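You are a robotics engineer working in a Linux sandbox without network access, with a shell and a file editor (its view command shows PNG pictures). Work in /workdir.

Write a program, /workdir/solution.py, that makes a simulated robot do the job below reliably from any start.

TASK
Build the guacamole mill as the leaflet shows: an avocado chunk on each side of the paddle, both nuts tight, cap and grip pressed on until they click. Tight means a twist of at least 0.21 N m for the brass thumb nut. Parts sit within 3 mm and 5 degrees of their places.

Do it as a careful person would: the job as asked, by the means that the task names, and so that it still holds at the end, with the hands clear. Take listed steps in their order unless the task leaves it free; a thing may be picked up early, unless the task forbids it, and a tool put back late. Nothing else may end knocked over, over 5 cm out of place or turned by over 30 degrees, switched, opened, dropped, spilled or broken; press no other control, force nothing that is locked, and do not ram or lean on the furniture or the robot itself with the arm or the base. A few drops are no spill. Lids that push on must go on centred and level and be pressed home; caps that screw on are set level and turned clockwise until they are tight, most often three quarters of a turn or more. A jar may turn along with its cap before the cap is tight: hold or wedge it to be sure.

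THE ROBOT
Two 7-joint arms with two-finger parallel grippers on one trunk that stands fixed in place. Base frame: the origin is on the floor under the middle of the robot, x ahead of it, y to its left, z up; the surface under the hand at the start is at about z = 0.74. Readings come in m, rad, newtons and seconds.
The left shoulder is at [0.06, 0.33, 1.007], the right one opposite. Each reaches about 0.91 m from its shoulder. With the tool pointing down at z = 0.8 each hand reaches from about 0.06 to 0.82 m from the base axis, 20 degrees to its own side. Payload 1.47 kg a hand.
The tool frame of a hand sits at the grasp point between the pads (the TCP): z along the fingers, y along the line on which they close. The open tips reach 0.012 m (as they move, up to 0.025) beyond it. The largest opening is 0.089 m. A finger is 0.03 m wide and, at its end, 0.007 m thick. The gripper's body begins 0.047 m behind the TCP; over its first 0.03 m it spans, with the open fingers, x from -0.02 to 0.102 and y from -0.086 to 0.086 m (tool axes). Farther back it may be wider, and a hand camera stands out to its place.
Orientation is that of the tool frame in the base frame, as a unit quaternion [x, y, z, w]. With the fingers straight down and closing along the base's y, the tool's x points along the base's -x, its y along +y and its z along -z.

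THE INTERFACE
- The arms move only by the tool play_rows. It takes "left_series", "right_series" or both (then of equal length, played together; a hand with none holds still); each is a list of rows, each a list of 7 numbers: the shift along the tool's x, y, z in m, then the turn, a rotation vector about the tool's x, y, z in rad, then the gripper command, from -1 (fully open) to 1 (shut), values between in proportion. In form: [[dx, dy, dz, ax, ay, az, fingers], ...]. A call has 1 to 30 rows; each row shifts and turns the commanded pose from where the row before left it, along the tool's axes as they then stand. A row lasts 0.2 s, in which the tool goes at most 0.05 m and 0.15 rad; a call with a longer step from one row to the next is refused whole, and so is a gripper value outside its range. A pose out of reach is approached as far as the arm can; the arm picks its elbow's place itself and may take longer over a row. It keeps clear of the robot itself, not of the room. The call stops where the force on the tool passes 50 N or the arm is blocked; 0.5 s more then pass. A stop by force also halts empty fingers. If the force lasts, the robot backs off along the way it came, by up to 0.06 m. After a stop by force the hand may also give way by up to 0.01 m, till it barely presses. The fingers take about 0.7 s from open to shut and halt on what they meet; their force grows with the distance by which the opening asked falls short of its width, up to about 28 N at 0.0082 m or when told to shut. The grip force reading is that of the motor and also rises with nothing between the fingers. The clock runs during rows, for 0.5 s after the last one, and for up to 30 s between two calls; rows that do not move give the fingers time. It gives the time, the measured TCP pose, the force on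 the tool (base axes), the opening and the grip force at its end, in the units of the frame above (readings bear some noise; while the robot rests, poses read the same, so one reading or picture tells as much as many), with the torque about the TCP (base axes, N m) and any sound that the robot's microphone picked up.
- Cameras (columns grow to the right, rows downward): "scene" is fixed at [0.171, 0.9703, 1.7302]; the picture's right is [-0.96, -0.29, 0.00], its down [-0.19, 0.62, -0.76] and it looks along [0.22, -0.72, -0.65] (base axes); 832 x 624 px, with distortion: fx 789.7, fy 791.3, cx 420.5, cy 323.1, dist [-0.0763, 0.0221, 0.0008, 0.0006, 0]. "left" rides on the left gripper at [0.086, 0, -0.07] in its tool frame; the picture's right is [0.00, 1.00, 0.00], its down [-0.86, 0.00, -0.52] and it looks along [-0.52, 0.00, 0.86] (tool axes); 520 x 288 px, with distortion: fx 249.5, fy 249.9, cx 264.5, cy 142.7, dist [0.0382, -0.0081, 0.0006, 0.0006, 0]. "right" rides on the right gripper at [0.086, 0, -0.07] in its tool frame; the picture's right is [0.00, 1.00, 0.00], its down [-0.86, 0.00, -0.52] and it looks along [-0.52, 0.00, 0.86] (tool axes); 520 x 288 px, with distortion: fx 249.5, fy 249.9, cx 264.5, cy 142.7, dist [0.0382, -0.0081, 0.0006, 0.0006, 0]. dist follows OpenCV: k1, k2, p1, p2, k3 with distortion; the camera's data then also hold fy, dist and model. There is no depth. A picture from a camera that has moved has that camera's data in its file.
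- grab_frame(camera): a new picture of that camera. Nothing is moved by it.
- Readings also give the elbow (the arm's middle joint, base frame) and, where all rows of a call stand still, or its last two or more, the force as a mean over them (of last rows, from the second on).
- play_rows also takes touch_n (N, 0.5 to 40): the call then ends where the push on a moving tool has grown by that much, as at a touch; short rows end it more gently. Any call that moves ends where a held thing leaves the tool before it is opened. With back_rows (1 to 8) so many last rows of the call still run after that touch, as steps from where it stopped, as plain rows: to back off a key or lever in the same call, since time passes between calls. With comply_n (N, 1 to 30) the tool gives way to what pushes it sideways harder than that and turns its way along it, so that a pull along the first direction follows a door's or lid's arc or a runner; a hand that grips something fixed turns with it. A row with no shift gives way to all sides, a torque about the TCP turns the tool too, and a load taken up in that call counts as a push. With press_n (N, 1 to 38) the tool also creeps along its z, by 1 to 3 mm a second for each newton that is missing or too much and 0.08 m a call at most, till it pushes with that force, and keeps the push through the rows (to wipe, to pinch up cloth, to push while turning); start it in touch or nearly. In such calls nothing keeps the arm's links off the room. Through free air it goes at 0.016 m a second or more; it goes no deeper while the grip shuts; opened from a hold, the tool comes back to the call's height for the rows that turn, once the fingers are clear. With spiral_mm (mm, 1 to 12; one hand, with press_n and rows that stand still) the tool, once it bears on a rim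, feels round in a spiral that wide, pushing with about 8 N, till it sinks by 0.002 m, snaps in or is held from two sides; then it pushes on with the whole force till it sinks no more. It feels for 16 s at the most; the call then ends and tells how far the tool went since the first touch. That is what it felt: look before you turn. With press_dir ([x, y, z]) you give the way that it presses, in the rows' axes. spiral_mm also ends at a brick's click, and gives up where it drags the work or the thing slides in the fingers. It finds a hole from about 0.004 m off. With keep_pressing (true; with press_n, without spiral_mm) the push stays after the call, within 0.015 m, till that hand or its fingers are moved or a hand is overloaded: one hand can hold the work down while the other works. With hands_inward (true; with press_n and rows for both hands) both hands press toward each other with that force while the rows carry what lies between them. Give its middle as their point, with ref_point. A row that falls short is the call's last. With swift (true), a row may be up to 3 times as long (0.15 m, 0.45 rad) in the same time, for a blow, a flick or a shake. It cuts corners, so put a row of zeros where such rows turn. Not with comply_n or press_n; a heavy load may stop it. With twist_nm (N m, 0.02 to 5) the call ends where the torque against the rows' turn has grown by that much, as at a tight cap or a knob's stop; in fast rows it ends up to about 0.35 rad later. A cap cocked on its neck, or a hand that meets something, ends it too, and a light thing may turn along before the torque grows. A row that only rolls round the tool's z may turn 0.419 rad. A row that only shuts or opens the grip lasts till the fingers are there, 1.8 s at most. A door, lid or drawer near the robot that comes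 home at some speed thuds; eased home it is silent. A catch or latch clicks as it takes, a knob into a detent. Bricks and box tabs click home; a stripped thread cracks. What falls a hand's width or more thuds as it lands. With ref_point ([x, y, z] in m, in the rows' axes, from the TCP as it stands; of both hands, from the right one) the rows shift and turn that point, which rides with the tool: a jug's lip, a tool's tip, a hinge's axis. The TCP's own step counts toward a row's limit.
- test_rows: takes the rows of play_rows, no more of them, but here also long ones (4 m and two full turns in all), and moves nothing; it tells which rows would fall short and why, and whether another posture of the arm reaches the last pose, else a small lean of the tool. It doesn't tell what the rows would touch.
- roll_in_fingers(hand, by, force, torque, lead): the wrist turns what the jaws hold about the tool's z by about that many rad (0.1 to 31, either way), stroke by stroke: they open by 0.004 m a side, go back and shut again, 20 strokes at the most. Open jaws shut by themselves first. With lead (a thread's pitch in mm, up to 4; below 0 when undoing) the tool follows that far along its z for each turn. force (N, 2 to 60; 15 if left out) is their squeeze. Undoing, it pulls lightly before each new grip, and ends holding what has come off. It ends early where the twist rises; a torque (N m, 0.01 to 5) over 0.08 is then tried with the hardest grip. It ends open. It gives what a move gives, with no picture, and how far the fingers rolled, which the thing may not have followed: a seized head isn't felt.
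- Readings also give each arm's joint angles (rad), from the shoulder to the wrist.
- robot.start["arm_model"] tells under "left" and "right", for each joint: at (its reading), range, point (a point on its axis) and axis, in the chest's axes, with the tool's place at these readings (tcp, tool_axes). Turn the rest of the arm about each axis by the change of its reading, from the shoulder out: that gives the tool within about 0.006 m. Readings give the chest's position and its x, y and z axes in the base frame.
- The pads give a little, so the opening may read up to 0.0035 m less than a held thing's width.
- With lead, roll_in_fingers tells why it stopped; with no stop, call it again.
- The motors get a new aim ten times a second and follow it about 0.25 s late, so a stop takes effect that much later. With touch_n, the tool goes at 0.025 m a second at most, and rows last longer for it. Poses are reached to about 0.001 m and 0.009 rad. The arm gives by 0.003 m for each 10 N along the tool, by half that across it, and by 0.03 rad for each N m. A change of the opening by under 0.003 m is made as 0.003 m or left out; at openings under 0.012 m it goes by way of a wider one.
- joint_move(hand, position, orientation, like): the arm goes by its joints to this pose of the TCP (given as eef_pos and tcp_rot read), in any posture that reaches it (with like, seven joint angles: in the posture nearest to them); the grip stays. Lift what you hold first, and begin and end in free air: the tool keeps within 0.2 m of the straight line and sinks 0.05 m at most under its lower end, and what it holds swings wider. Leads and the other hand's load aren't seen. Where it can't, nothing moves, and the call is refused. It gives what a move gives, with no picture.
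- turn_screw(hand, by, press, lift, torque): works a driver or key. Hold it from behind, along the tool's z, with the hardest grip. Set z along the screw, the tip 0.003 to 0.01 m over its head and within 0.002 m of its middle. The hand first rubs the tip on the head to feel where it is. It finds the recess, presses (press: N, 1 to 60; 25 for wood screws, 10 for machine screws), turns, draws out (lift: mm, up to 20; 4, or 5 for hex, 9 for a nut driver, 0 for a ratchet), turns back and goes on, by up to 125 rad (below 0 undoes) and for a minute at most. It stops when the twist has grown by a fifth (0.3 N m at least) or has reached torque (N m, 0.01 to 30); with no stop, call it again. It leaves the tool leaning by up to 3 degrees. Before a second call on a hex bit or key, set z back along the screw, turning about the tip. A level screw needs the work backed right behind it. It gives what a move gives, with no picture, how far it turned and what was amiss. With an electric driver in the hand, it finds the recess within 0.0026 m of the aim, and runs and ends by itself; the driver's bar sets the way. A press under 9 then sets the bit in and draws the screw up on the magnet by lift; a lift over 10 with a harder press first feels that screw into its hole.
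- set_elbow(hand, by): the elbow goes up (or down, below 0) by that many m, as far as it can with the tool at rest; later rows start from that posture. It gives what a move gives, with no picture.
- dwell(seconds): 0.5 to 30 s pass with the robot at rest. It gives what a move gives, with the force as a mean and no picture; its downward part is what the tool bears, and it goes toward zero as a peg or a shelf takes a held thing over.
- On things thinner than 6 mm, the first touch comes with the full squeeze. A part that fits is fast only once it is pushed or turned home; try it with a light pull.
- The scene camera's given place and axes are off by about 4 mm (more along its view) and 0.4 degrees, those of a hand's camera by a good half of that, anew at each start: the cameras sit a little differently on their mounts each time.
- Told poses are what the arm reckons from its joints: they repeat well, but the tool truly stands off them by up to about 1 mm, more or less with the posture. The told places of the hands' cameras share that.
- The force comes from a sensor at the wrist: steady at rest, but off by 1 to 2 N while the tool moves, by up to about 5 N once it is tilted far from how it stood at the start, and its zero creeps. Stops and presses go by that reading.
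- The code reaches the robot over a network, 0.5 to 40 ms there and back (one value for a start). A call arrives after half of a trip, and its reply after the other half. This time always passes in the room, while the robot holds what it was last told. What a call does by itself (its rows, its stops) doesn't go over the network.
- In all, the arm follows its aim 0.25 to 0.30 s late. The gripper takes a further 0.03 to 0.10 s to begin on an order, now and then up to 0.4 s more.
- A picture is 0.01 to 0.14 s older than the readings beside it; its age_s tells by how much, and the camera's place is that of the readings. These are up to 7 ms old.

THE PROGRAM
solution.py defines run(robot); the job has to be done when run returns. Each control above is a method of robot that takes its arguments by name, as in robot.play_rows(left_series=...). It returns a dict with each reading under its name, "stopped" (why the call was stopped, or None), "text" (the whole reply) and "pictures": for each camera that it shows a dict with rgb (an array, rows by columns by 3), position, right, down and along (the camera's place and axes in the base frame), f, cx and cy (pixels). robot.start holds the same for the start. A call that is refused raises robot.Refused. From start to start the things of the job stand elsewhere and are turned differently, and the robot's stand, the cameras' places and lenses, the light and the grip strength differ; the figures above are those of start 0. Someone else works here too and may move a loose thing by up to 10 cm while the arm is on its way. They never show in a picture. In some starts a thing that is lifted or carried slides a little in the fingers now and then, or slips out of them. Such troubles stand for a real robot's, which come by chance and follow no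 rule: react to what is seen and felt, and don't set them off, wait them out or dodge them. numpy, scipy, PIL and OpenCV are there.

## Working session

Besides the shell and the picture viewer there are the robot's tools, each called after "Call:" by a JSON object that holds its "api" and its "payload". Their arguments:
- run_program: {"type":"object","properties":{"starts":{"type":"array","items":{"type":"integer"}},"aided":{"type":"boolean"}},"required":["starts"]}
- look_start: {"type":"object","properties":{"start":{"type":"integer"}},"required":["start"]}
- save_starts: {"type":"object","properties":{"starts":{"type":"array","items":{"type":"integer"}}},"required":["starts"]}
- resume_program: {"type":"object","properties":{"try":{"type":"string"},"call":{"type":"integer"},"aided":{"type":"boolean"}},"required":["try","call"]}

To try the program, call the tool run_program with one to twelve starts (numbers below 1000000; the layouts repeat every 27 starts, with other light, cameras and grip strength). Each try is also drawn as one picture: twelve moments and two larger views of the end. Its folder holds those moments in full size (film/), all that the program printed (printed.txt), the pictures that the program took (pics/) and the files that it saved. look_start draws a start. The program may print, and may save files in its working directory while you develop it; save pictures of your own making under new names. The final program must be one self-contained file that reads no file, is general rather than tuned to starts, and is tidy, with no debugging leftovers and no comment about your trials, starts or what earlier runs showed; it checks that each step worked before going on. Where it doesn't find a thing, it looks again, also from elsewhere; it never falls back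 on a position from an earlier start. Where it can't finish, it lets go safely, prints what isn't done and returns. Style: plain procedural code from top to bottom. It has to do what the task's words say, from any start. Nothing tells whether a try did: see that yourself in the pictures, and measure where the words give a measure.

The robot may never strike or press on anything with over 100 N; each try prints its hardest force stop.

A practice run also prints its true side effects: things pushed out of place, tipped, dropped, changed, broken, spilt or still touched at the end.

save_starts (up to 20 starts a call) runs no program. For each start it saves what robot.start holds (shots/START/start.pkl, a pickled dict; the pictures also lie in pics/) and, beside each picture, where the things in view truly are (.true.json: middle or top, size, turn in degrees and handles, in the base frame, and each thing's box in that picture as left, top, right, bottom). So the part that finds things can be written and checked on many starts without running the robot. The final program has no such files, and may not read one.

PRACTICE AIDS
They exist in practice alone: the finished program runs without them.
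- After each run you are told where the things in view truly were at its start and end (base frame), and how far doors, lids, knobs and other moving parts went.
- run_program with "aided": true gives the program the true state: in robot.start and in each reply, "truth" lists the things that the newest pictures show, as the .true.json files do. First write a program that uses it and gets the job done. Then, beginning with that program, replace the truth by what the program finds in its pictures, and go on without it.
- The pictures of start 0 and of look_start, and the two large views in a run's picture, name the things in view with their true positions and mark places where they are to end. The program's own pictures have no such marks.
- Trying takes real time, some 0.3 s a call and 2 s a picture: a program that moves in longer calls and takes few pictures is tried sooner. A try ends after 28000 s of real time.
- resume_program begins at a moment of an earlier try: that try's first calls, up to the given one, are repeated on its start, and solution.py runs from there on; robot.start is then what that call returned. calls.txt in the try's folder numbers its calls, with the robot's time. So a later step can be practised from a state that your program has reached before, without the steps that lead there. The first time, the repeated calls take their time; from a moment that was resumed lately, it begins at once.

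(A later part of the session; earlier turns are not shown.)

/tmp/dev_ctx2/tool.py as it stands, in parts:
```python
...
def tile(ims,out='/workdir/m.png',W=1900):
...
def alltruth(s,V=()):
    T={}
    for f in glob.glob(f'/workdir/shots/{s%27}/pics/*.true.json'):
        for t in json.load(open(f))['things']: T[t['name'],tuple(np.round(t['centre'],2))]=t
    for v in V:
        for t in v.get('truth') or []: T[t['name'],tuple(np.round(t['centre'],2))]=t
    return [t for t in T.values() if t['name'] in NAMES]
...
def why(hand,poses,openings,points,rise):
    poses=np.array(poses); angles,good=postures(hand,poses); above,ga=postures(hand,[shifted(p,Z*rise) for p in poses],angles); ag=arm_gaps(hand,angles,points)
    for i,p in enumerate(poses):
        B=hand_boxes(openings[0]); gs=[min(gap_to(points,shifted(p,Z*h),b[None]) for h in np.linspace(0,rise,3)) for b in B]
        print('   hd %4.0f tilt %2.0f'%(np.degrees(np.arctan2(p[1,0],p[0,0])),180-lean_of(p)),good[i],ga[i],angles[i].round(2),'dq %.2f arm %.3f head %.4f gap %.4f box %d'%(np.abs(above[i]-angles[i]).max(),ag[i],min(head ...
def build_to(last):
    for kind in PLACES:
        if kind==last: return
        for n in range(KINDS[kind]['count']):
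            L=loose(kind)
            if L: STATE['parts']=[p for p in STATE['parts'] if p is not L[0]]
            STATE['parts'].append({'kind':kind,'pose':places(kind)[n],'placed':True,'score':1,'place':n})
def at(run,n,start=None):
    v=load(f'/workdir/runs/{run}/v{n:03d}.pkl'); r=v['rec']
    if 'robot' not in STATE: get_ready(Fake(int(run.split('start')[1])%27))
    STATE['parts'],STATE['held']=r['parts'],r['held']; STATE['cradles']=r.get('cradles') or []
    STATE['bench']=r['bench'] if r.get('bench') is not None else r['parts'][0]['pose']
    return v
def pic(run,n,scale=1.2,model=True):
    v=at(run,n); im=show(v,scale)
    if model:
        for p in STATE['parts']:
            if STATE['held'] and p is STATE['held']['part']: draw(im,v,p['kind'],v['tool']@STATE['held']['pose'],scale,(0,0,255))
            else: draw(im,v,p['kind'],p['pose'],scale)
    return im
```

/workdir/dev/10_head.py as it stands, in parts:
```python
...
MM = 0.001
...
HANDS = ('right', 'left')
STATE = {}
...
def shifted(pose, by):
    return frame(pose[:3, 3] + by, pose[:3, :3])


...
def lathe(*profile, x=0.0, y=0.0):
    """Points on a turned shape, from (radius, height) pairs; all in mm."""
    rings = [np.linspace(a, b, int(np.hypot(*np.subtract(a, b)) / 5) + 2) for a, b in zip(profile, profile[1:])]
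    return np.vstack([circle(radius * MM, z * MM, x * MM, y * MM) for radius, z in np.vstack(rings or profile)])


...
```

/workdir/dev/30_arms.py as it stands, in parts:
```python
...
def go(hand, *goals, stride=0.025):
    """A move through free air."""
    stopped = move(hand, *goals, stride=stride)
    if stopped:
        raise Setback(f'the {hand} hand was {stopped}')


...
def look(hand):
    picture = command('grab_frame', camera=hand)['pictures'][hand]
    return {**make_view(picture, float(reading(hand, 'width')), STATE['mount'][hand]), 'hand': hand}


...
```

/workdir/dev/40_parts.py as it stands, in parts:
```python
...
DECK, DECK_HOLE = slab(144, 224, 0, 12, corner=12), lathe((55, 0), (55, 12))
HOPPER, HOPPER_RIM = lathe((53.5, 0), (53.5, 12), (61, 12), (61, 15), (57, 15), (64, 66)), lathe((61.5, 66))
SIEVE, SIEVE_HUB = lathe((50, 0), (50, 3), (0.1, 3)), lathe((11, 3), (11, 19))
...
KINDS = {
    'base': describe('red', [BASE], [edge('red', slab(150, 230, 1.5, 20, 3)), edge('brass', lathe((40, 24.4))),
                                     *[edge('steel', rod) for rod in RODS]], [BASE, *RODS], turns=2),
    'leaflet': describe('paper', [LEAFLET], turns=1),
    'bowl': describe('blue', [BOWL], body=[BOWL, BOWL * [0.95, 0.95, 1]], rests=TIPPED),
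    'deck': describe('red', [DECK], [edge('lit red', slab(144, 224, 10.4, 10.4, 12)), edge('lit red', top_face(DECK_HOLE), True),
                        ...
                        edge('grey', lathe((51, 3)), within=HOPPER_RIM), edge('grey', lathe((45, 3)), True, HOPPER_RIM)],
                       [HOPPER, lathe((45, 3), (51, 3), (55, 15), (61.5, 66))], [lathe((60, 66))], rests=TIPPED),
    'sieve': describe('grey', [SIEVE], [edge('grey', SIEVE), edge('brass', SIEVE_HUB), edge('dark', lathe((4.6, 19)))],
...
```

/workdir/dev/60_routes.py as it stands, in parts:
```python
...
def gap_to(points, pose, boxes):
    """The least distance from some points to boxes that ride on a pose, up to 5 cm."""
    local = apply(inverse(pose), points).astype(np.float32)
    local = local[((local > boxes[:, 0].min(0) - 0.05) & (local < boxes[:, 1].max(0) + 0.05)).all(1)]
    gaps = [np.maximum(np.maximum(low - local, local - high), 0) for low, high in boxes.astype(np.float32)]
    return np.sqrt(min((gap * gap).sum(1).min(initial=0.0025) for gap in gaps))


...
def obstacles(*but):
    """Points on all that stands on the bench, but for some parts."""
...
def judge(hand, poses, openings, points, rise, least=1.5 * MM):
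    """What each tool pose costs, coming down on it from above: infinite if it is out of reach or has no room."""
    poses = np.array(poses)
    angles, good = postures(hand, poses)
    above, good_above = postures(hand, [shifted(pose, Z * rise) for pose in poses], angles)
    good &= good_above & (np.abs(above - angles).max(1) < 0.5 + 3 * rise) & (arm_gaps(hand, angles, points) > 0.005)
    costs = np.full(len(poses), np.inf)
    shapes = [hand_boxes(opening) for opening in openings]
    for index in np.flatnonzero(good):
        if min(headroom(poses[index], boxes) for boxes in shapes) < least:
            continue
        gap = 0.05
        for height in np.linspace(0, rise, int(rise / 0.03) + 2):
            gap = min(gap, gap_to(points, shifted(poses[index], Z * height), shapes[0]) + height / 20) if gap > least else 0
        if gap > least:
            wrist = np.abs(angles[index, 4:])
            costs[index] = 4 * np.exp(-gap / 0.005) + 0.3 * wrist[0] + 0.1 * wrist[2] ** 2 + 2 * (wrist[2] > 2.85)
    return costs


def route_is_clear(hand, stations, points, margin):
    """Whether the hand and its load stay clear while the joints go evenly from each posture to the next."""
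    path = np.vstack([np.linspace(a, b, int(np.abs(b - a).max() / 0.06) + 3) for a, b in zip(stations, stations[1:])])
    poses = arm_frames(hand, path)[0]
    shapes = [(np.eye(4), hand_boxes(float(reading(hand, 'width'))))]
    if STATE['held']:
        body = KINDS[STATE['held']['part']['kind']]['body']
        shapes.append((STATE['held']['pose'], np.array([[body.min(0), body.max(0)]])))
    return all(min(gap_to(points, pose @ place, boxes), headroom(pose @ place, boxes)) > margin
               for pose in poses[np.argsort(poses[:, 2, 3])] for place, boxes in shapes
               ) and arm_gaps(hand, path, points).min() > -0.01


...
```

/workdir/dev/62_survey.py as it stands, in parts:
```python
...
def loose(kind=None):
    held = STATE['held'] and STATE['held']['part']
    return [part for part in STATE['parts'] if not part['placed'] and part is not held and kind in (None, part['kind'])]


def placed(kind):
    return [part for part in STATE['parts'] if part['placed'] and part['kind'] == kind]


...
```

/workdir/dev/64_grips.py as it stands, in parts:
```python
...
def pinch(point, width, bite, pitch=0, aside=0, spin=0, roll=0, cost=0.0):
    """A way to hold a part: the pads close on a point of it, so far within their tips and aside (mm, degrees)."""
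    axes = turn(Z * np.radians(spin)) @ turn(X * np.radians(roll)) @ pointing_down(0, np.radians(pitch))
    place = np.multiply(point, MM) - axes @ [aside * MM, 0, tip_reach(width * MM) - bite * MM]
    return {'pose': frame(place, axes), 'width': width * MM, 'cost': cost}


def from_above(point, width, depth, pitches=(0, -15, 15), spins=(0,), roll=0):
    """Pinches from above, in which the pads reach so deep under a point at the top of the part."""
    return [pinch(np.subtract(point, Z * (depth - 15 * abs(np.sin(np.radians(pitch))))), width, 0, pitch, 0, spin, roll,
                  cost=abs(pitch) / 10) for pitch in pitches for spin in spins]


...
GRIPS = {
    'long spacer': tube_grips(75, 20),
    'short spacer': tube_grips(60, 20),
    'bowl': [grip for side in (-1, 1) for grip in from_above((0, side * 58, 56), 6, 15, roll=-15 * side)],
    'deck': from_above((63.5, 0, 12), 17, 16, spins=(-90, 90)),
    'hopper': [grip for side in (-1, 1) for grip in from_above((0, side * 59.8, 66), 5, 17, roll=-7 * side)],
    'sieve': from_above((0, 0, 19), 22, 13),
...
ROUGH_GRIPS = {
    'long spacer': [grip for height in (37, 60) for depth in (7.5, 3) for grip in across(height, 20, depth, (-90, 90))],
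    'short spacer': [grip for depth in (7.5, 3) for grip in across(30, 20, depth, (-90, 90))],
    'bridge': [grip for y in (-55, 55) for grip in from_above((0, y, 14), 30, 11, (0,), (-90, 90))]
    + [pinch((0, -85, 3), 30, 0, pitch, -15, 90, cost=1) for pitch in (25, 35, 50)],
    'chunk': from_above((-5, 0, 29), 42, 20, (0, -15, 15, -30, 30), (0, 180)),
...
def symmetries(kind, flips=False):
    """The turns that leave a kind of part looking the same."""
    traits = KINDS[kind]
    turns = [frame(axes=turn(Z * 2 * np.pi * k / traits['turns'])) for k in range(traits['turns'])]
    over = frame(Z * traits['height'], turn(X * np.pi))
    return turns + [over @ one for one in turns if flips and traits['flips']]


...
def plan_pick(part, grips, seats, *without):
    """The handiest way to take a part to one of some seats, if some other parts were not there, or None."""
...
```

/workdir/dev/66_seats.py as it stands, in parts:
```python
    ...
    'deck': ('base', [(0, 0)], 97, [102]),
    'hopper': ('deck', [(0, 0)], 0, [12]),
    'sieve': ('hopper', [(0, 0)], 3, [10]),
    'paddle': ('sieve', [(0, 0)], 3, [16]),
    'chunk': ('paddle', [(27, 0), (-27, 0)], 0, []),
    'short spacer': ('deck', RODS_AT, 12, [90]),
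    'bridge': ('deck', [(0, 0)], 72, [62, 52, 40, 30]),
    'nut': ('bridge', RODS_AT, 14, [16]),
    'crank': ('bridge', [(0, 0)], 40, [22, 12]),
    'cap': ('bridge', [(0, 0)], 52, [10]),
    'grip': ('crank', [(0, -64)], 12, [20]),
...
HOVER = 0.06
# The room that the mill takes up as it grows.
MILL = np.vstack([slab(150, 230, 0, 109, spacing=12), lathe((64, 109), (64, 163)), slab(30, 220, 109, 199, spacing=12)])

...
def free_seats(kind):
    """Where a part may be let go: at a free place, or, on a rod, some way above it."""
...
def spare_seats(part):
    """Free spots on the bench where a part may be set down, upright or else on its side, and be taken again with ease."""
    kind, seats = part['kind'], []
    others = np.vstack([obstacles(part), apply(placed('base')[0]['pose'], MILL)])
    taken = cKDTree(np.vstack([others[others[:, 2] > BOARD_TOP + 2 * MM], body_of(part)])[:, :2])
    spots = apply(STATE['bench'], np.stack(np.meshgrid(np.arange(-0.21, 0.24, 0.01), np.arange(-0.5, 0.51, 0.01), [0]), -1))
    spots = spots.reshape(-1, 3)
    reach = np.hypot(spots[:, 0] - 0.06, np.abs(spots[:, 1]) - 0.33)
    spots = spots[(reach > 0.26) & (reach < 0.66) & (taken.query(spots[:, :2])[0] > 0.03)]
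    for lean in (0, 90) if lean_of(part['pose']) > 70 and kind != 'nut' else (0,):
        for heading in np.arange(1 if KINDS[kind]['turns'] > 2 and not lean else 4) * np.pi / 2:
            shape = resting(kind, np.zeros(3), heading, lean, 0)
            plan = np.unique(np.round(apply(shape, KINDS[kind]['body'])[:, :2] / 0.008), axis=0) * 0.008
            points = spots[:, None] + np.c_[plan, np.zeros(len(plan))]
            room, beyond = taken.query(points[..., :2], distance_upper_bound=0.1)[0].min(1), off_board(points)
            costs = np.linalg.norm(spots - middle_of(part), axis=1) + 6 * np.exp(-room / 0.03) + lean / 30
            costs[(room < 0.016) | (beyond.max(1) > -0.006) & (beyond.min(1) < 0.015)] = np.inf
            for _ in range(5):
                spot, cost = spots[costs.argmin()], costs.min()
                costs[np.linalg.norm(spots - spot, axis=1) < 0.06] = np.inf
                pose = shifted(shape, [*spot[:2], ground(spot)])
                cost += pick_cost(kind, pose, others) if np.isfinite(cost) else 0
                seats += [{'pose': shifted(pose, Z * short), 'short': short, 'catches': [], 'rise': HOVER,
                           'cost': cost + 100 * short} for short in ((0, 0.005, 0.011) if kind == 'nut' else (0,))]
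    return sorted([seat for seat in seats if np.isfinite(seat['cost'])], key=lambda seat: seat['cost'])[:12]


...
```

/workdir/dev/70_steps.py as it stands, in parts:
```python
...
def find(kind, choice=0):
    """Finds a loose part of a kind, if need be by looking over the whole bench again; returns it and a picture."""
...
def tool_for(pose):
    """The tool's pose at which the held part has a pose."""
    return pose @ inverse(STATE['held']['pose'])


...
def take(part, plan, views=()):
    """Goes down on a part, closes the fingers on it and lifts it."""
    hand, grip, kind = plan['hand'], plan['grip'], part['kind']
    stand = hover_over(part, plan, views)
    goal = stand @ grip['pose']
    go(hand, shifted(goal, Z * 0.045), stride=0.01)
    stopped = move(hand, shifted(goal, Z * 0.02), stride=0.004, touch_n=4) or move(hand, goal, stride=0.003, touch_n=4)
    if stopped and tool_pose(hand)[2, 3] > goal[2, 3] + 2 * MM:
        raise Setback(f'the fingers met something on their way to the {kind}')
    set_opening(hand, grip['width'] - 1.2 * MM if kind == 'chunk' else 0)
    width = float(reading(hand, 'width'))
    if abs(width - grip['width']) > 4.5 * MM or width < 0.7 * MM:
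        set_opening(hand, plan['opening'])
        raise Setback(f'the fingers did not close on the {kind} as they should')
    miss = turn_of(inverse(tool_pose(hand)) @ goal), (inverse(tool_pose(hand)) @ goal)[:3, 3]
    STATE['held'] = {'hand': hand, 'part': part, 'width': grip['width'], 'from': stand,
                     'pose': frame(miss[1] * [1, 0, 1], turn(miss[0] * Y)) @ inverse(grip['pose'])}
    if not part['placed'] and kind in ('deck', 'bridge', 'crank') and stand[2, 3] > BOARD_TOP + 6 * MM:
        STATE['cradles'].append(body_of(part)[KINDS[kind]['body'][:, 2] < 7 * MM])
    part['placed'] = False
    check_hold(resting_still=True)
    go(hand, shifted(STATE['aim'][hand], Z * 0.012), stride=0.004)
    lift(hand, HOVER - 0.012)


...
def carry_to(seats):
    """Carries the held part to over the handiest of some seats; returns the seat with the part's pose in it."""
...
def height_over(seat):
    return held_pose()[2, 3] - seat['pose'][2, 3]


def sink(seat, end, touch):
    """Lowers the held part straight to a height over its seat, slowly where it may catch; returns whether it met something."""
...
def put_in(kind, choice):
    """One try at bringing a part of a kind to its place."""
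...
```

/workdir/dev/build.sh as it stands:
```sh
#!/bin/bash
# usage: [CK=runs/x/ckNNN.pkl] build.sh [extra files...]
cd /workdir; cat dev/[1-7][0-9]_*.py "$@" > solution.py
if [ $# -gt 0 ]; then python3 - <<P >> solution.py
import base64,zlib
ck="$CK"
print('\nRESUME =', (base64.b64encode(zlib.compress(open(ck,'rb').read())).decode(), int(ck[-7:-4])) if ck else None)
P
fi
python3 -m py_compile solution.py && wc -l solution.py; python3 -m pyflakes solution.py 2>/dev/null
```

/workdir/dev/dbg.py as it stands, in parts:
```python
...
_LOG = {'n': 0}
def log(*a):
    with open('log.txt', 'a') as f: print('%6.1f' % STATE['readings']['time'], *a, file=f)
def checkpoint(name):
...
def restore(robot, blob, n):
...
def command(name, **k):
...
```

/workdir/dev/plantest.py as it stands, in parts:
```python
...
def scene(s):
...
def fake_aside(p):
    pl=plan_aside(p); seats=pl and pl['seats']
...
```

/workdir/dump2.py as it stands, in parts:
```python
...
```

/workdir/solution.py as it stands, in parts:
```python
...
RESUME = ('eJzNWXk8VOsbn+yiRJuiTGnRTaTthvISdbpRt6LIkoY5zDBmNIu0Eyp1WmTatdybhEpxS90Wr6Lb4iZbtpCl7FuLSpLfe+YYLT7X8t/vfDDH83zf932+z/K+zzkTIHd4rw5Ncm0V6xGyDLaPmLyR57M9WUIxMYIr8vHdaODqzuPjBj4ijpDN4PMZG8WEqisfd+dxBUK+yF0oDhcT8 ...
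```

View /workdir/m.png

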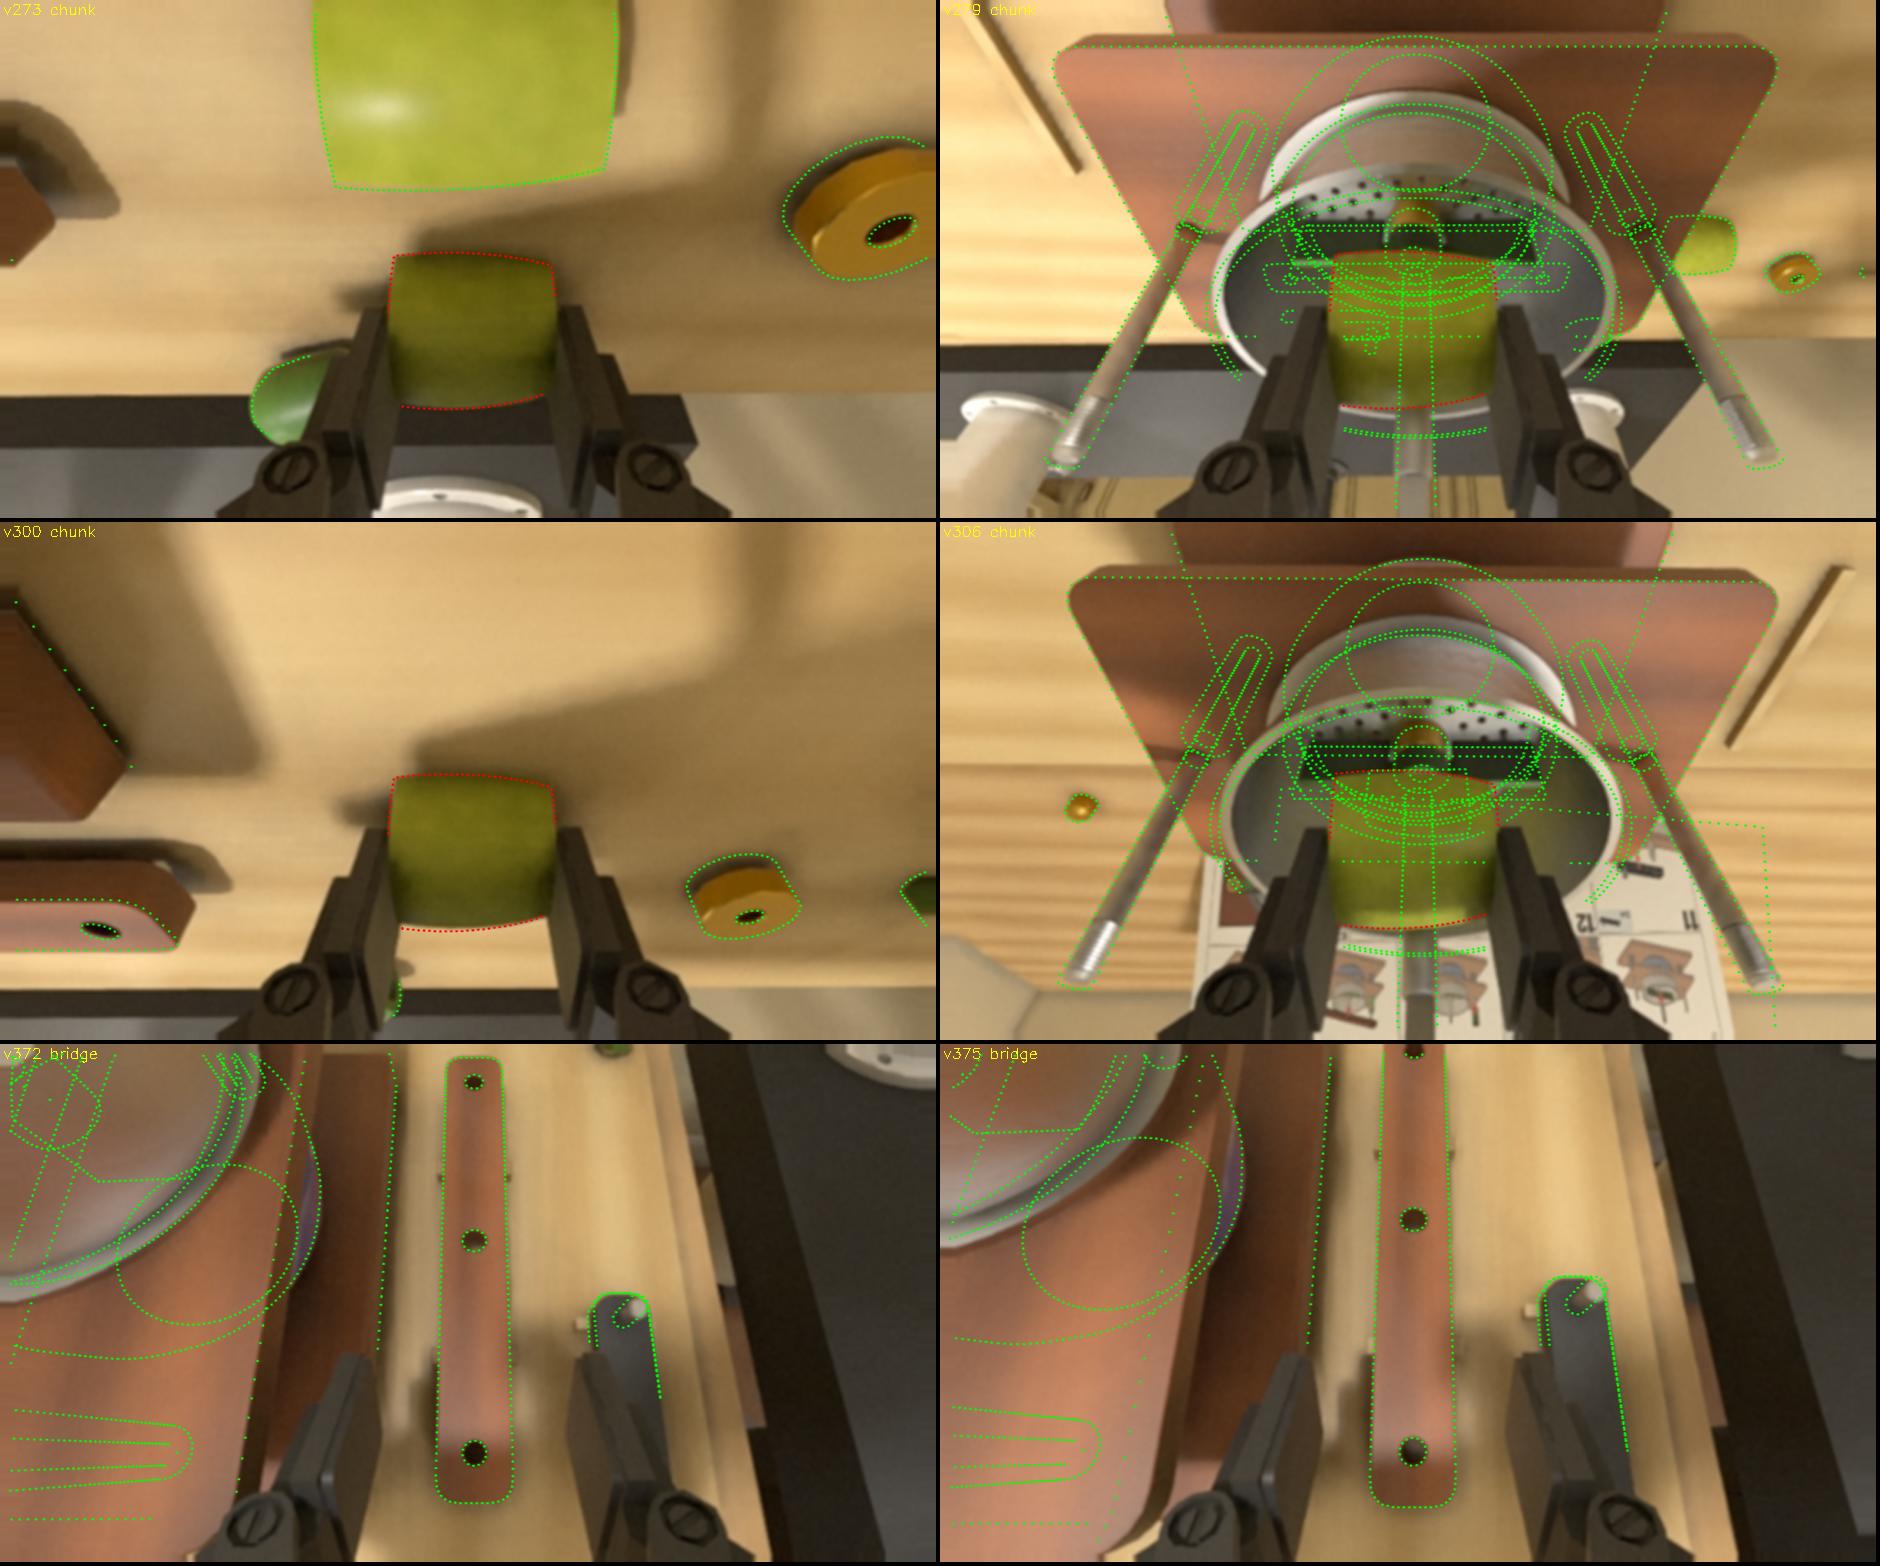

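```bash
cd /workdir && cat > /tmp/a.py <<'E'
exec(open('/workdir/dev/tool.py').read())
for n in (118,124,193,198,202):
    v=at('014_start6',n); 
    h=STATE['held']; print(n,np.degrees(np.arcsin(h['pose'][:3,2])), h['pose'][:3,3])
v=at('014_start6',209); print([ (p['kind'],p['pose'][:3,3]) for p in STATE['parts'] if p['placed']])
for t in alltruth(6): print(t['name'],t['centre'],t['size'],t.get('handles'))
ims=[pic('014_start6',n,1.8) for n in (185,188,198,202)]
tile(ims)
E
python3 /tmp/a.py; python3 dump2.py | head -40 | cut -c1-220
```

```text
118 [ -0.19    15.     -74.9987] [0.0007 0.0454 0.0777]
124 [  0.6254  14.8191 -75.1671] [-0.0005  0.0454  0.0776]
193 [  0.0212  -7.     -83.    ] [-0.0004 -0.0534  0.0823]
198 [ -0.1385  -8.2529 -81.746 ] [-0.001  -0.0518  0.0832]
202 [  0.2761 -12.078  -77.9187] [-0.0014 -0.0474  0.0863]
[('base', array([ 0.4602, -0.1532,  0.7521])), ('leaflet', array([ 0.622 , -0.0589,  0.74  ])), ('long spacer', array([ 0.4619, -0.0623,  0.774 ])), ('long spacer', array([ 0.4581, -0.2448,  0.774 ])), ('bowl', array([ 0.4591, -0.1519,  0.774 ])), ('deck', array([ 0.4606, -0.1534,  0.8491])), ('hopper', array([ 0.4598, -0.1537,  0.8491]))]
mill base [0.459, -0.153, 0.852] [0.23, 0.15, 0.199] None
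little blue bowl [0.481, -0.373, 0.78] [0.126, 0.123, 0.056] None
long spacer [0.578, -0.222, 0.777] [0.02, 0.02, 0.075] None
short spacer [0.38, -0.57, 0.782] [0.02, 0.02, 0.06] None
long spacer [0.511, -0.498, 0.789] [0.02, 0.02, 0.075] None
short spacer [0.323, -0.511, 0.782] [0.02, 0.02, 0.06] None
hopper deck [0.482, 0.137, 0.767] [0.224, 0.144, 0.012] None
steel hopper [0.305, 0.263, 0.785] [0.128, 0.128, 0.066] None
sieve disc [0.256, 0.058, 0.761] [0.1, 0.1, 0.019] None
mashing paddle [0.37, -0.497, 0.816] [0.094, 0.022, 0.128] None
peeled avocado chunk [0.363, -0.352, 0.766] [0.042, 0.029, 0.029] None
peeled avocado chunk [0.293, -0.351, 0.766] [0.042, 0.029, 0.029] None
bearing bridge [0.339, -0.151, 0.768] [0.22, 0.03, 0.014] None
black crank [0.275, -0.082, 0.777] [0.088, 0.024, 0.032] None
brass thumb nut [0.325, -0.44, 0.759] [0.03, 0.03, 0.014] None
brass thumb nut [0.444, -0.582, 0.759] [0.03, 0.03, 0.014] None
0 base [0.613, -0.152, 0.852] -90.0
     brg(-120,0,768 y0) crk(-186,68,777 y0) nut(-142,-403,759 y108) nut(24,-438,752 y49 T50) deck(19,290,767 y0) bowl(25,-220,780 y0) L(-211,-245,789 y-90) L(153,-307,749 y-5 T90) pad(-83,-345,816 y0) av(-162,-199,766 y0
1 base [0.564, -0.042, 0.852] -91.0
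     brg(-120,0,768 y0) crk(-185,67,777 y0) brass shaft cap(-221,4,761 y193) nut(-232,-295,752 y116 T52) nut(0,-362,759 y-86) deck(17,290,767 y0) bowl(25,-219,780 y0) L(-117,-421,789 y-42) L(93,-331,789 y257) pad(-83,-34
2 base [0.515, 0.0, 0.852] -90.0
     brg(-120,0,768 y0) crk(-185,69,777 y0) nut(-134,-396,759 y67) nut(51,-349,759 y48) deck(20,290,767 y0) bowl(25,-220,780 y0) L(127,-238,777 y-39) L(156,-417,749 y4 T90) pad(-85,-345,816 y0) av(-163,-200,766 y0) av(-9
3 base [0.565, -0.05, 0.852] -90.0
     brg(-119,0,768 y0) crk(-184,69,777 y0) nut(-221,-400,759 y217) nut(-182,-283,759 y-78) deck(20,290,767 y0) bowl(134,-298,774 y8 T13) L(-167,-469,749 y89 T90) L(116,-185,777 y222) pad(-84,-345,816 y0) av(-162,-200,76
4 base [0.465, 0.0, 0.852] -90.0
     brg(-120,0,768 y0) crk(-185,69,777 y0) brass shaft cap(-169,-135,761 y172) nut(-212,-279,759 y-60) nut(-21,-405,759 y-28) deck(19,290,767 y0) bowl(33,-225,780 y261) L(-150,-420,789 y127) L(142,-86,755 y167 T85) pad(
5 base [0.465, -0.05, 0.852] -90.0
     brg(-120,0,768 y0) crk(-185,69,777 y0) nut(-196,-441,750 y-10 T30) nut(-39,-356,759 y-20) deck(19,290,767 y0) bowl(24,-220,780 y0) L(-127,-271,789 y167) L(114,-312,777 y-4) pad(-85,-345,816 y0) av(-163,-200,766 y0) 
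6 base [0.459, -0.153, 0.852] -91.0
     brg(-120,0,768 y0) crk(-185,67,777 y0) nut(-128,-289,759 y-20) nut(-7,-429,759 y-32) deck(17,290,767 y0) bowl(25,-219,780 y0) L(58,-344,789 y154) L(120,-66,777 y-47) pad(-82,-345,816 y0) av(-162,-200,766 y0) av(-92,
7 base [0.615, -0.05, 0.852] -90.0
     brg(-120,0,768 y0) crk(-185,69,777 y0) nut(-235,-279,749 y170 T25) nut(-165,-289,759 y71) deck(20,290,767 y0) bowl(25,-220,780 y0) L(84,-410,789 y-71) L(134,-255,777 y43) pad(-84,-345,816 y0) av(-162,-200,766 y0) av
8 base [0.565, -0.05, 0.852] -90.0
     brg(-119,0,768 y0) crk(-184,69,777 y0) nut(-211,-419,759 y205) nut(-158,-361,759 y262) deck(20,290,767 y0) bowl(25,-220,780 y0) L(-234,-293,777 y231) L(19,-313,789 y-39) pad(-84,-345,816 y0) av(-162,-200,766 y0) av(
9 base [0.563, -0.063, 0.852] -90.0
     brg(-119,-1,768 y0) crk(-184,68,777 y0) nut(-219,-392,759 y-4) nut(-206,-271,759 y238) deck(19,290,767 y0) bowl(26,-219,780 y0) L(92,-371,789 y161) L(131,-277,777 y251) pad(-82,-346,816 y0) av(-161,-201,766 y0) av(-
10 base [0.613, -0.1, 0.852] -89.0
     brg(-120,0,768 y0) crk(-184,68,777 y0) nut(-188,-393,759 y103) nut(-137,-336,759 y143) deck(19,289,767 y0) bowl(44,-202,780 y102) L(-18,-362,789 y97) L(101,-317,789 y265) pad(-83,-345,816 y0) av(-162,-201,766 y0) av
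11 base [0.508, -0.06, 0.852] -90.0
     brg(-120,1,768 y0) crk(-185,69,777 y0) nut(-33,-427,759 y235) nut(110,-350,754 y155 T65) deck(20,290,767 y0) bowl(24,-220,780 y0) L(-223,-304,789 y150) L(54,-330,789 y0) pad(-86,-345,816 y0) av(-164,-199,766 y0) av(
12 base [0.565, -0.098, 0.852] -90.0
     brg(-119,0,768 y0) crk(-184,69,777 y0) brass shaft cap(-57,141,761 y8) nut(-166,-417,759 y193) nut(43,-357,759 y87) nut(44,-357,759 y87) deck(19,290,767 y0) bowl(25,-220,780 y0) L(-112,-419,789 y193) L(94,-328,789 y
13 base [0.515, 0.0, 0.852] -90.0
     brg(-120,0,768 y0) crk(-185,69,777 y0) nut(-233,-408,753 y-31 T53) nut(-175,-402,759 y124) deck(20,290,767 y0) bowl(25,-220,780 y0) L(-185,-314,789 y-54) L(77,-327,789 y51) pad(-85,-345,816 y0) av(-164,-200,766 y0) 
14 base [0.515, -0.1, 0.852] -90.0
     brg(-120,0,768 y0) crk(-185,69,777 y0) nut(-210,-345,759 y75) nut(-34,-444,754 y-85 T90) deck(20,290,767 y0) bowl(53,-197,780 y2) L(95,-306,789 y11) L(157,-349,749 y180 T90) pad(-85,-345,816 y0) av(-163,-199,766 y0)
15 base [0.465, 0.05, 0.852] -90.0
     brg(-120,0,768 y0) crk(-185,68,777 y0) nut(-161,-260,759 y85) nut(-89,-425,759 y118) deck(19,290,767 y0) bowl(24,-220,780 y0) L(-5,-330,789 y0) L(123,-251,777 y-40) pad(-85,-345,816 y0) av(-163,-200,766 y0) av(-93,-
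16 base [0.565, -0.05, 0.852] -90.0
     brg(-119,0,768 y0) crk(-184,69,777 y0) nut(-192,-396,759 y228) nut(114,-384,752 y-53 T50) deck(20,290,767 y0) bowl(25,-220,780 y0) L(-39,-319,789 y249) L(117,-144,777 y84) pad(-84,-345,816 y0) av(-162,-200,766 y0) a
17 base [0.615, -0.05, 0.852] -90.0
     brg(-120,0,768 y0) crk(-185,69,777 y0) nut(-221,-422,759 y166) nut(70,-438,752 y157 T52) deck(20,290,767 y0) bowl(43,-231,780 y97) L(-176,-256,789 y-39) L(11,-335,789 y-89) pad(-84,-345,816 y0) av(-162,-200,766 y0) 
18 base [0.655, -0.1, 0.852] -90.0
     brg(-120,-1,768 y0) crk(-185,68,777 y0) nut(-173,-410,759 y239) nut(-157,-319,759 y180) deck(19,290,767 y0) bowl(27,-220,780 y0) L(149,-349,749 y-6 T90) L(151,-316,749 y180 T90) pad(-82,-346,816 y0) av(-162,-200,766
19 base [0.565, -0.1, 0.852] -90.0
     brg(-119,0,768 y0) crk(-184,69,777 y0) nut(-198,-352,759 y95) nut(-157,-403,759 y-70) deck(20,290,767 y0) bowl(25,-220,780 y0) L(19,-427,789 y-26) L(66,-317,789 y-80) pad(-84,-345,816 y0) av(-163,-199,766 y0) av(-93Exception ignored on flushing sys.stdout:
BrokenPipeError: [Errno 32] Broken pipe
```

View /workdir/m.png

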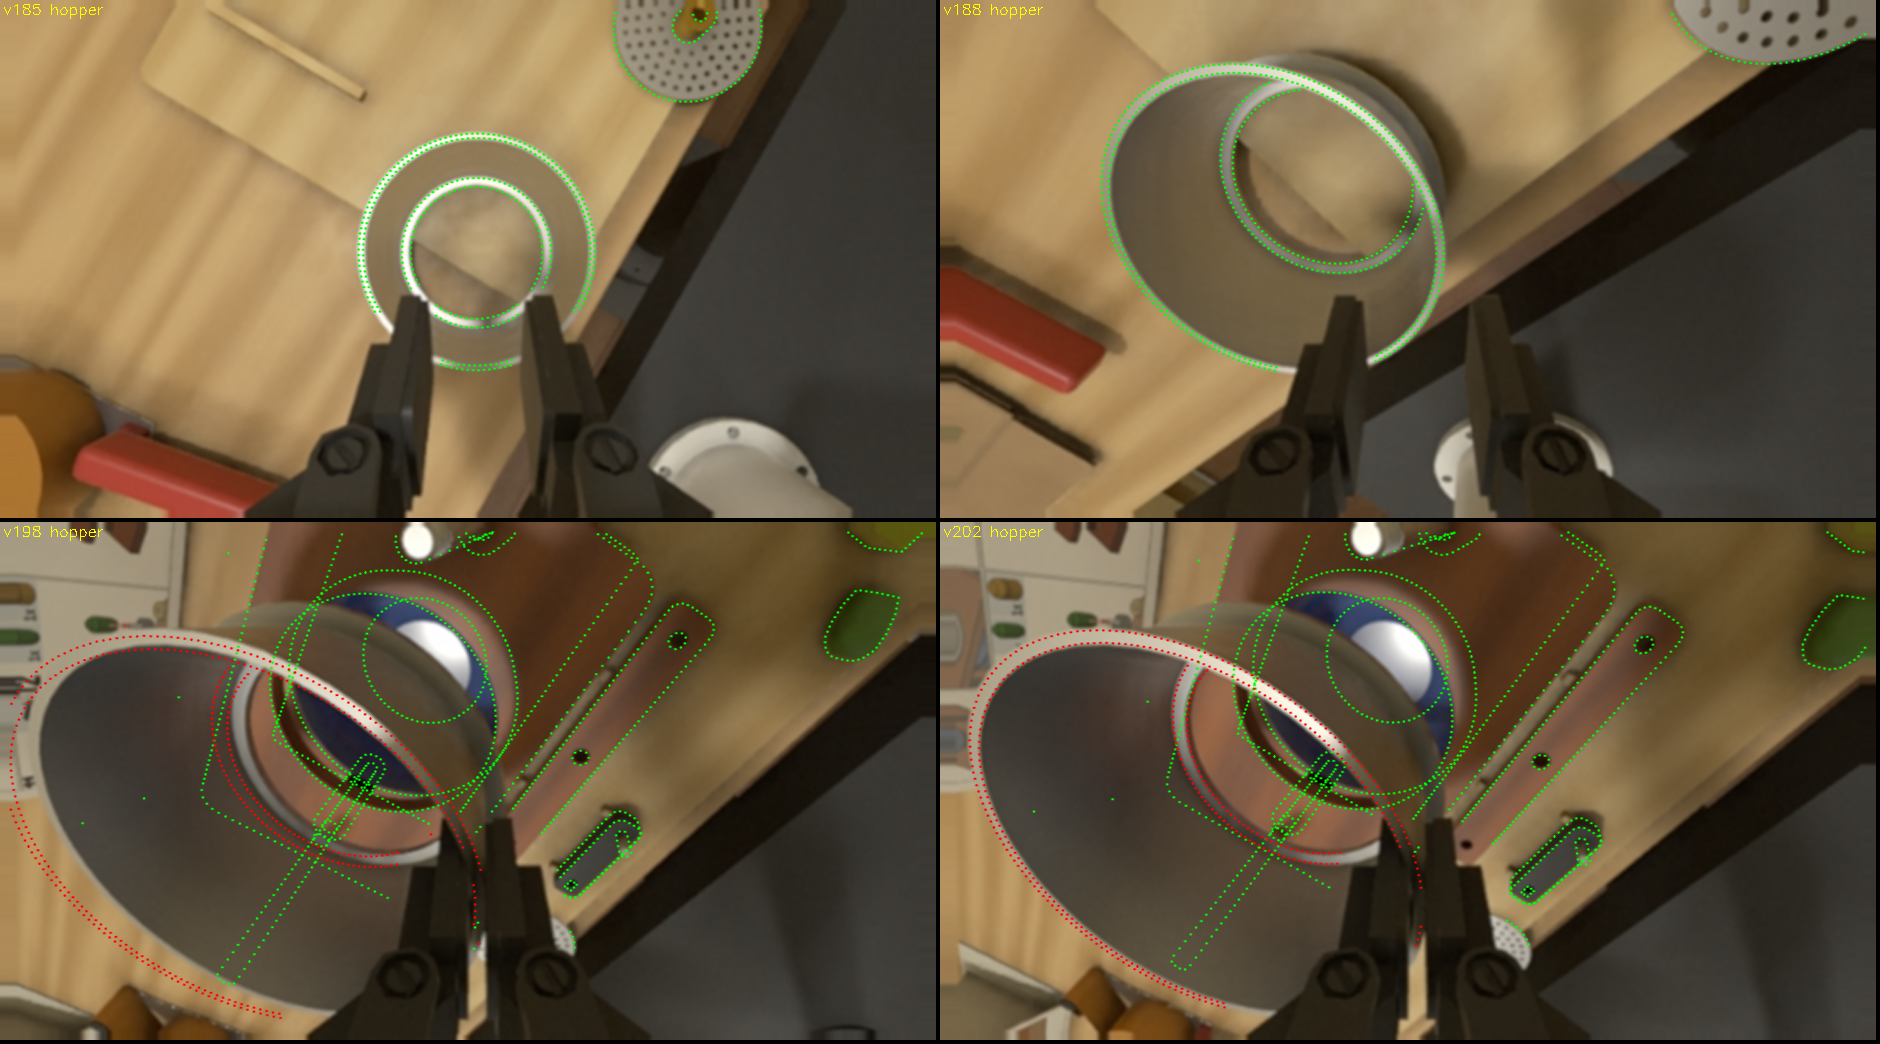

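```bash
cd /workdir && python3 - <<'E'
import re
def sub(f,a,b):
    s=open('dev/'+f).read(); assert s.count(a)==1,(f,a,s.count(a)); open('dev/'+f,'w').write(s.replace(a,b))
sub('40_parts.py',"lathe((53.5, 0), (53.5, 12), (61, 12), (61, 15), (57, 15), (64, 66))","lathe((53.5, 0), (53.5, 18), (61, 18), (61, 21), (55, 21), (64, 66))")
sub('40_parts.py',"lathe((45, 3), (51, 3), (55, 15), (61.5, 66))","lathe((45, 3), (51, 3), (51, 18), (61.5, 66))")
sub('64_grips.py',"from_above((0, side * 59.8, 66), 5, 17, roll=-7 * side)","from_above((0, side * 59, 66), 5, 17, roll=-12 * side)")
sub('64_grips.py',"[pinch((0, -85, 3), 30, 0, pitch, -15, 90, cost=1) for pitch in (25, 35, 50)]","[pinch((0, y, 7), 30, 0, pitch, 0, 90, cost=1) for y, pitch in ((-85, 60), (-89, 50))]")
sub('66_seats.py',"'hopper': ('deck', [(0, 0)], 0, [12])","'hopper': ('deck', [(0, 0)], -6, [18])")
sub('66_seats.py',"'sieve': ('hopper', [(0, 0)], 3, [10])","'sieve': ('hopper', [(0, 0)], 3.5, [15])")
sub('66_seats.py',"'paddle': ('sieve', [(0, 0)], 3, [16])","'paddle': ('sieve', [(0, 0)], 3.5, [16])")
sub('66_seats.py',"[(27, 0), (-27, 0)]","[(28.7, 0), (-28.7, 0)]")
sub('66_seats.py',"[62, 52, 40, 30]","[57, 47, 35, 30]")
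sub('66_seats.py',"('bridge', [(0, 0)], 40, [22, 12])","('bridge', [(0, 0)], 35, [22, 12])")
sub('66_seats.py',"('bridge', [(0, 0)], 52, [10])","('crank', [(0, 0)], 12, [10])")
sub('66_seats.py',"lathe((64, 109), (64, 163))","lathe((64, 109), (64, 157))")
sub('66_seats.py',"((0, 0.005, 0.011) if kind == 'nut' else (0,))","((0, 0.005, 0.009, 0.012) if kind in ('nut', 'bridge') else (0,))")
sub('66_seats.py',"[:12]","[:20]")
sub('60_routes.py',"""        gap = 0.05
        for height in np.linspace(0, rise, int(rise / 0.03) + 2):
            gap = min(gap, gap_to(points, shifted(poses[index], Z * height), shapes[0]) + height / 20) if gap > least else 0
""","""        gap, height = 0.05, 0.0
        while gap > least and height < rise + 0.004:
            here = gap_to(points, shifted(poses[index], Z * height), shapes[0])
            gap, height = min(gap, here + height / 20 * (here > least)), height + max(here, 0.004)
""")
sub('60_routes.py',"int(np.abs(b - a).max() / 0.06) + 3","int(np.abs(b - a).max() / (3 * margin)) + 3")
sub('70_steps.py',"grip['width'] - 1.2 * MM if kind == 'chunk'","grip['width'] - 1.6 * MM if kind == 'chunk'")
E
cat > dev/e5.py <<'E'


def run(robot):
    restore(robot, *RESUME)
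    for p in STATE['parts']:
        if p['placed'] and p['kind'] in ('hopper', 'sieve', 'paddle', 'chunk') and placed('paddle')[0]['pose'][2, 3] > 0: 
            if _LOG['n'] == 364: p['pose'] = shifted(p['pose'], -Z * 0.0055)
    try:
        for attempt in range(3):
            if not placed('bridge'):
                _LOG['tag'] = 'bridge'; checkpoint('bridge'); put_in('bridge', 0)
        _LOG['tag'] = kind = 'nut'; checkpoint('nut')
        part, view = find(kind, 0)
        plan = plan_pick(part, GRIPS[kind], free_seats(kind)); hand = plan['hand']
        take(part, plan, [view])
        seat = carry_to(free_seats(kind))
        go(hand, *[tool_for(shifted(seat['pose'], Z * (0.016 + height))) for height in (0.014, 0.007)], stride=0.004)
        sink(seat, 0, 4)
        log('height', height_over(seat)); look(hand)
        checkpoint('nut on rod')
        for k in range(3):
            r = command('roll_in_fingers', hand=hand, by=6.28, force=15, torque=0.3, lead=1.25)
            log(r['text']); log('height', height_over(seat)); look(hand)
    except Setback as e:
        print('setback', e); log('SETBACK', e); look('right'); look('left')
E
CK=runs/014_start6/ck364.pkl dev/build.sh dev/dbg.py dev/e5.py; time python3 dev/plantest.py 6 18 0
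```

```text
1529 solution.py
6 53s  lon:r1.3 lon:r1.3 bow:r1.0 dec:l1.1 hop:l0.8 sie:l2.6 pad:r0.5 chu:r5.8 chu:r6.4 sho:r1.0 sho:r1.0 bridge:NOASIDE bridge:NOASIDE bridge:NOPLAN nut:r2.0 nut:r2.5 cra:r0.9
18 78s  long s>[-209 -500] lon:r3.7 long s>[-209 -500] lon:r3.7 bow:r0.9 dec:l3.5 hop:l0.8 sie:r3.6 pad:r0.4 chu:r6.4 chu:r10.6 sho:r2.4 sho:r4.4 bridge:NOASIDE bridge:NOASIDE bridge:NOPLAN nut:r2.1 nut>[-159 -229] nut>[ -39 -219] nut:NOPLAN cra:r1.0
0 49s  lon:r1.3 lon:r4.2 bow:r0.9 dec:r2.1 hop:l0.8 sie:r3.6 pad:r0.5 chu:r5.8 chu:r6.5 sho:r1.0 sho:r2.7 bridge:NOASIDE bridge:NOASIDE bridge:NOPLAN nut:r2.2 cra:r1.0
real	2m59.847s
user	2m59.453s
sys	0m0.280s
```

```bash
cd /workdir && cat > /tmp/a.py <<'E'
exec(open('/workdir/dev/plantest.py').read().split("if __name__")[0])
scene(6); build_to('bridge'); p=loose('bridge')[0]
t=time.time(); seats=spare_seats(p); print(time.time()-t,[(s['pose'][:3,3].round(3),round(s['cost'],2)) for s in seats][:6])
for g in ROUGH_GRIPS['bridge'][-2:]:
  for hand in HANDS:
    print(hand); why(hand,[p['pose']@o@g['pose'] for o in symmetries('bridge')],[0.042,0.03],obstacles(),0.06)
E
python3 /tmp/a.py
```

```text
1.203294277191162 [(array([0.363, 0.089, 0.752]), np.float64(0.29)), (array([0.363, 0.089, 0.752]), np.float64(0.29)), (array([0.423, 0.088, 0.752]), np.float64(0.29)), (array([0.423, 0.088, 0.752]), np.float64(0.29)), (array([0.364, 0.149, 0.752]), np.float64(0.33)), (array([0.364, 0.149, 0.752]), np.float64(0.33))]
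right
   hd   89 tilt 60 False False [-0.58  0.78  0.    2.34 -2.14 -1.06  0.02] dq 0.20 arm -0.021 head 0.0030 gap 0.0060 box 0
   hd  -91 tilt 60 True True [ 1.06  0.8   0.    1.62 -0.43  1.7   2.82] dq 0.12 arm 0.076 head 0.0030 gap 0.0060 box 0
left
   hd   89 tilt 60 False False [ 1.27  1.49  0.    0.3  -0.32  2.25  2.75] dq 0.08 arm 0.034 head 0.0030 gap 0.0060 box 0
   hd  -91 tilt 60 False False [ 0.41  0.76  0.    2.4  -1.16 -1.06 -0.03] dq 0.21 arm 0.017 head 0.0030 gap 0.0060 box 0
right
   hd   89 tilt 50 False False [-0.53  0.62  0.    2.41 -2.16 -0.93  0.12] dq 0.20 arm 0.022 head 0.0045 gap 0.0060 box 1
   hd  -91 tilt 50 True True [ 1.03  0.66  0.    1.78 -0.39  1.51  2.81] dq 0.11 arm 0.066 head 0.0045 gap 0.0060 box 0
left
   hd   89 tilt 50 False False [ 1.25  1.49  0.    0.23 -0.28  2.17  2.75] dq 0.08 arm 0.036 head 0.0045 gap 0.0060 box 1
   hd  -91 tilt 50 False False [ 0.43  0.61  0.    2.42 -1.24 -0.83  0.13] dq 0.26 arm 0.062 head 0.0045 gap 0.0060 box 0
```

```bash
cd /workdir && cat > dev/sub.py <<'E'
def sub(f,a,b):
    s=open('/workdir/dev/'+f).read(); assert s.count(a)==1,(f,a,s.count(a)); open('/workdir/dev/'+f,'w').write(s.replace(a,b))
E
python3 - <<'E'
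exec(open('dev/sub.py').read())
sub('66_seats.py',"""                seats += [{'pose': shifted(pose, Z * short), 'short': short, 'catches': [], 'rise': HOVER,
                           'cost': cost + 100 * short} for short in ((0, 0.005, 0.009, 0.012) if kind in ('nut', 'bridge') else (0,))]
    return sorted([seat for seat in seats if np.isfinite(seat['cost'])], key=lambda seat: seat['cost'])[:20]
""","""                found += [(cost, pose)] if np.isfinite(cost) else []
    return [{'pose': shifted(pose, Z * short), 'short': short, 'catches': [], 'rise': HOVER, 'cost': cost + 100 * short}
            for cost, pose in sorted(found, key=lambda pair: pair[0])[:12]
            for short in ((0, 0.005, 0.009, 0.012) if kind in ('nut', 'bridge') else (0,))]
""")
sub('66_seats.py',"kind, seats = part['kind'], []","kind, found = part['kind'], []")
sub('66_seats.py',"np.arange(1 if KINDS[kind]['turns'] > 2 and not lean else 4) * np.pi / 2","np.arange(4 if lean else max(1, 4 // KINDS[kind]['turns'])) * np.pi / 2")
sub('66_seats.py',"for _ in range(5):","for _ in range(6):")
E
cat > /tmp/a.py <<'E'
exec(open('/workdir/dev/plantest.py').read().split("if __name__")[0])
for s in range(27):
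  scene(s); build_to('bridge'); p=loose('bridge')[0]
  t=time.time(); o=fake_aside(p); pl=plan_pick(p,GRIPS['bridge'],free_seats('bridge')); print(s,o,pl and (pl['hand'],round(pl['cost'],1)),'%.1f'%(time.time()-t),flush=True)
E
python3 /tmp/a.py
```

```text
0  bridge>[-199 -239] ('right', np.float64(1.9)) 5.4
1  bridge:NOASIDE None 2.1
2  bridge:NOASIDE None 2.1
3  bridge>[-39 360] ('left', np.float64(0.8)) 3.7
4  bridge>[ 180 -470] ('right', np.float64(1.1)) 4.7
5  bridge>[ 180 -470] ('right', np.float64(1.1)) 5.3
6  bridge>[ 180 -470] ('right', np.float64(1.2)) 5.0
7  bridge:NOASIDE None 1.9
8  bridge>[-39 360] ('left', np.float64(0.8)) 3.5
9  bridge>[-39 360] ('left', np.float64(0.8)) 3.6
10  bridge>[-39 360] ('left', np.float64(2.4)) 4.6
11  bridge>[-39 300] ('left', np.float64(0.8)) 4.7
12  bridge>[-39 390] ('left', np.float64(2.7)) 4.8
13  bridge:NOASIDE None 1.8
14  bridge>[-39 360] ('left', np.float64(0.8)) 4.2
15  bridge>[-139  310] ('left', np.float64(1.0)) 3.2
16  bridge>[-39 360] ('left', np.float64(0.8)) 3.1
17  bridge:NOASIDE None 1.7
18  bridge>[-39 360] None 3.4
19  bridge>[-39 360] ('left', np.float64(2.4)) 4.4
20  bridge>[-39 360] ('left', np.float64(0.8)) 4.3
21  bridge:NOASIDE None 1.9
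22  bridge:NOASIDE None 3.9
23  bridge>[-200 -249] ('right', np.float64(1.9)) 4.9
24  bridge>[-39 300] ('left', np.float64(0.8)) 4.5
25  bridge:NOASIDE None 1.8
26  bridge:NOASIDE None 1.7
```

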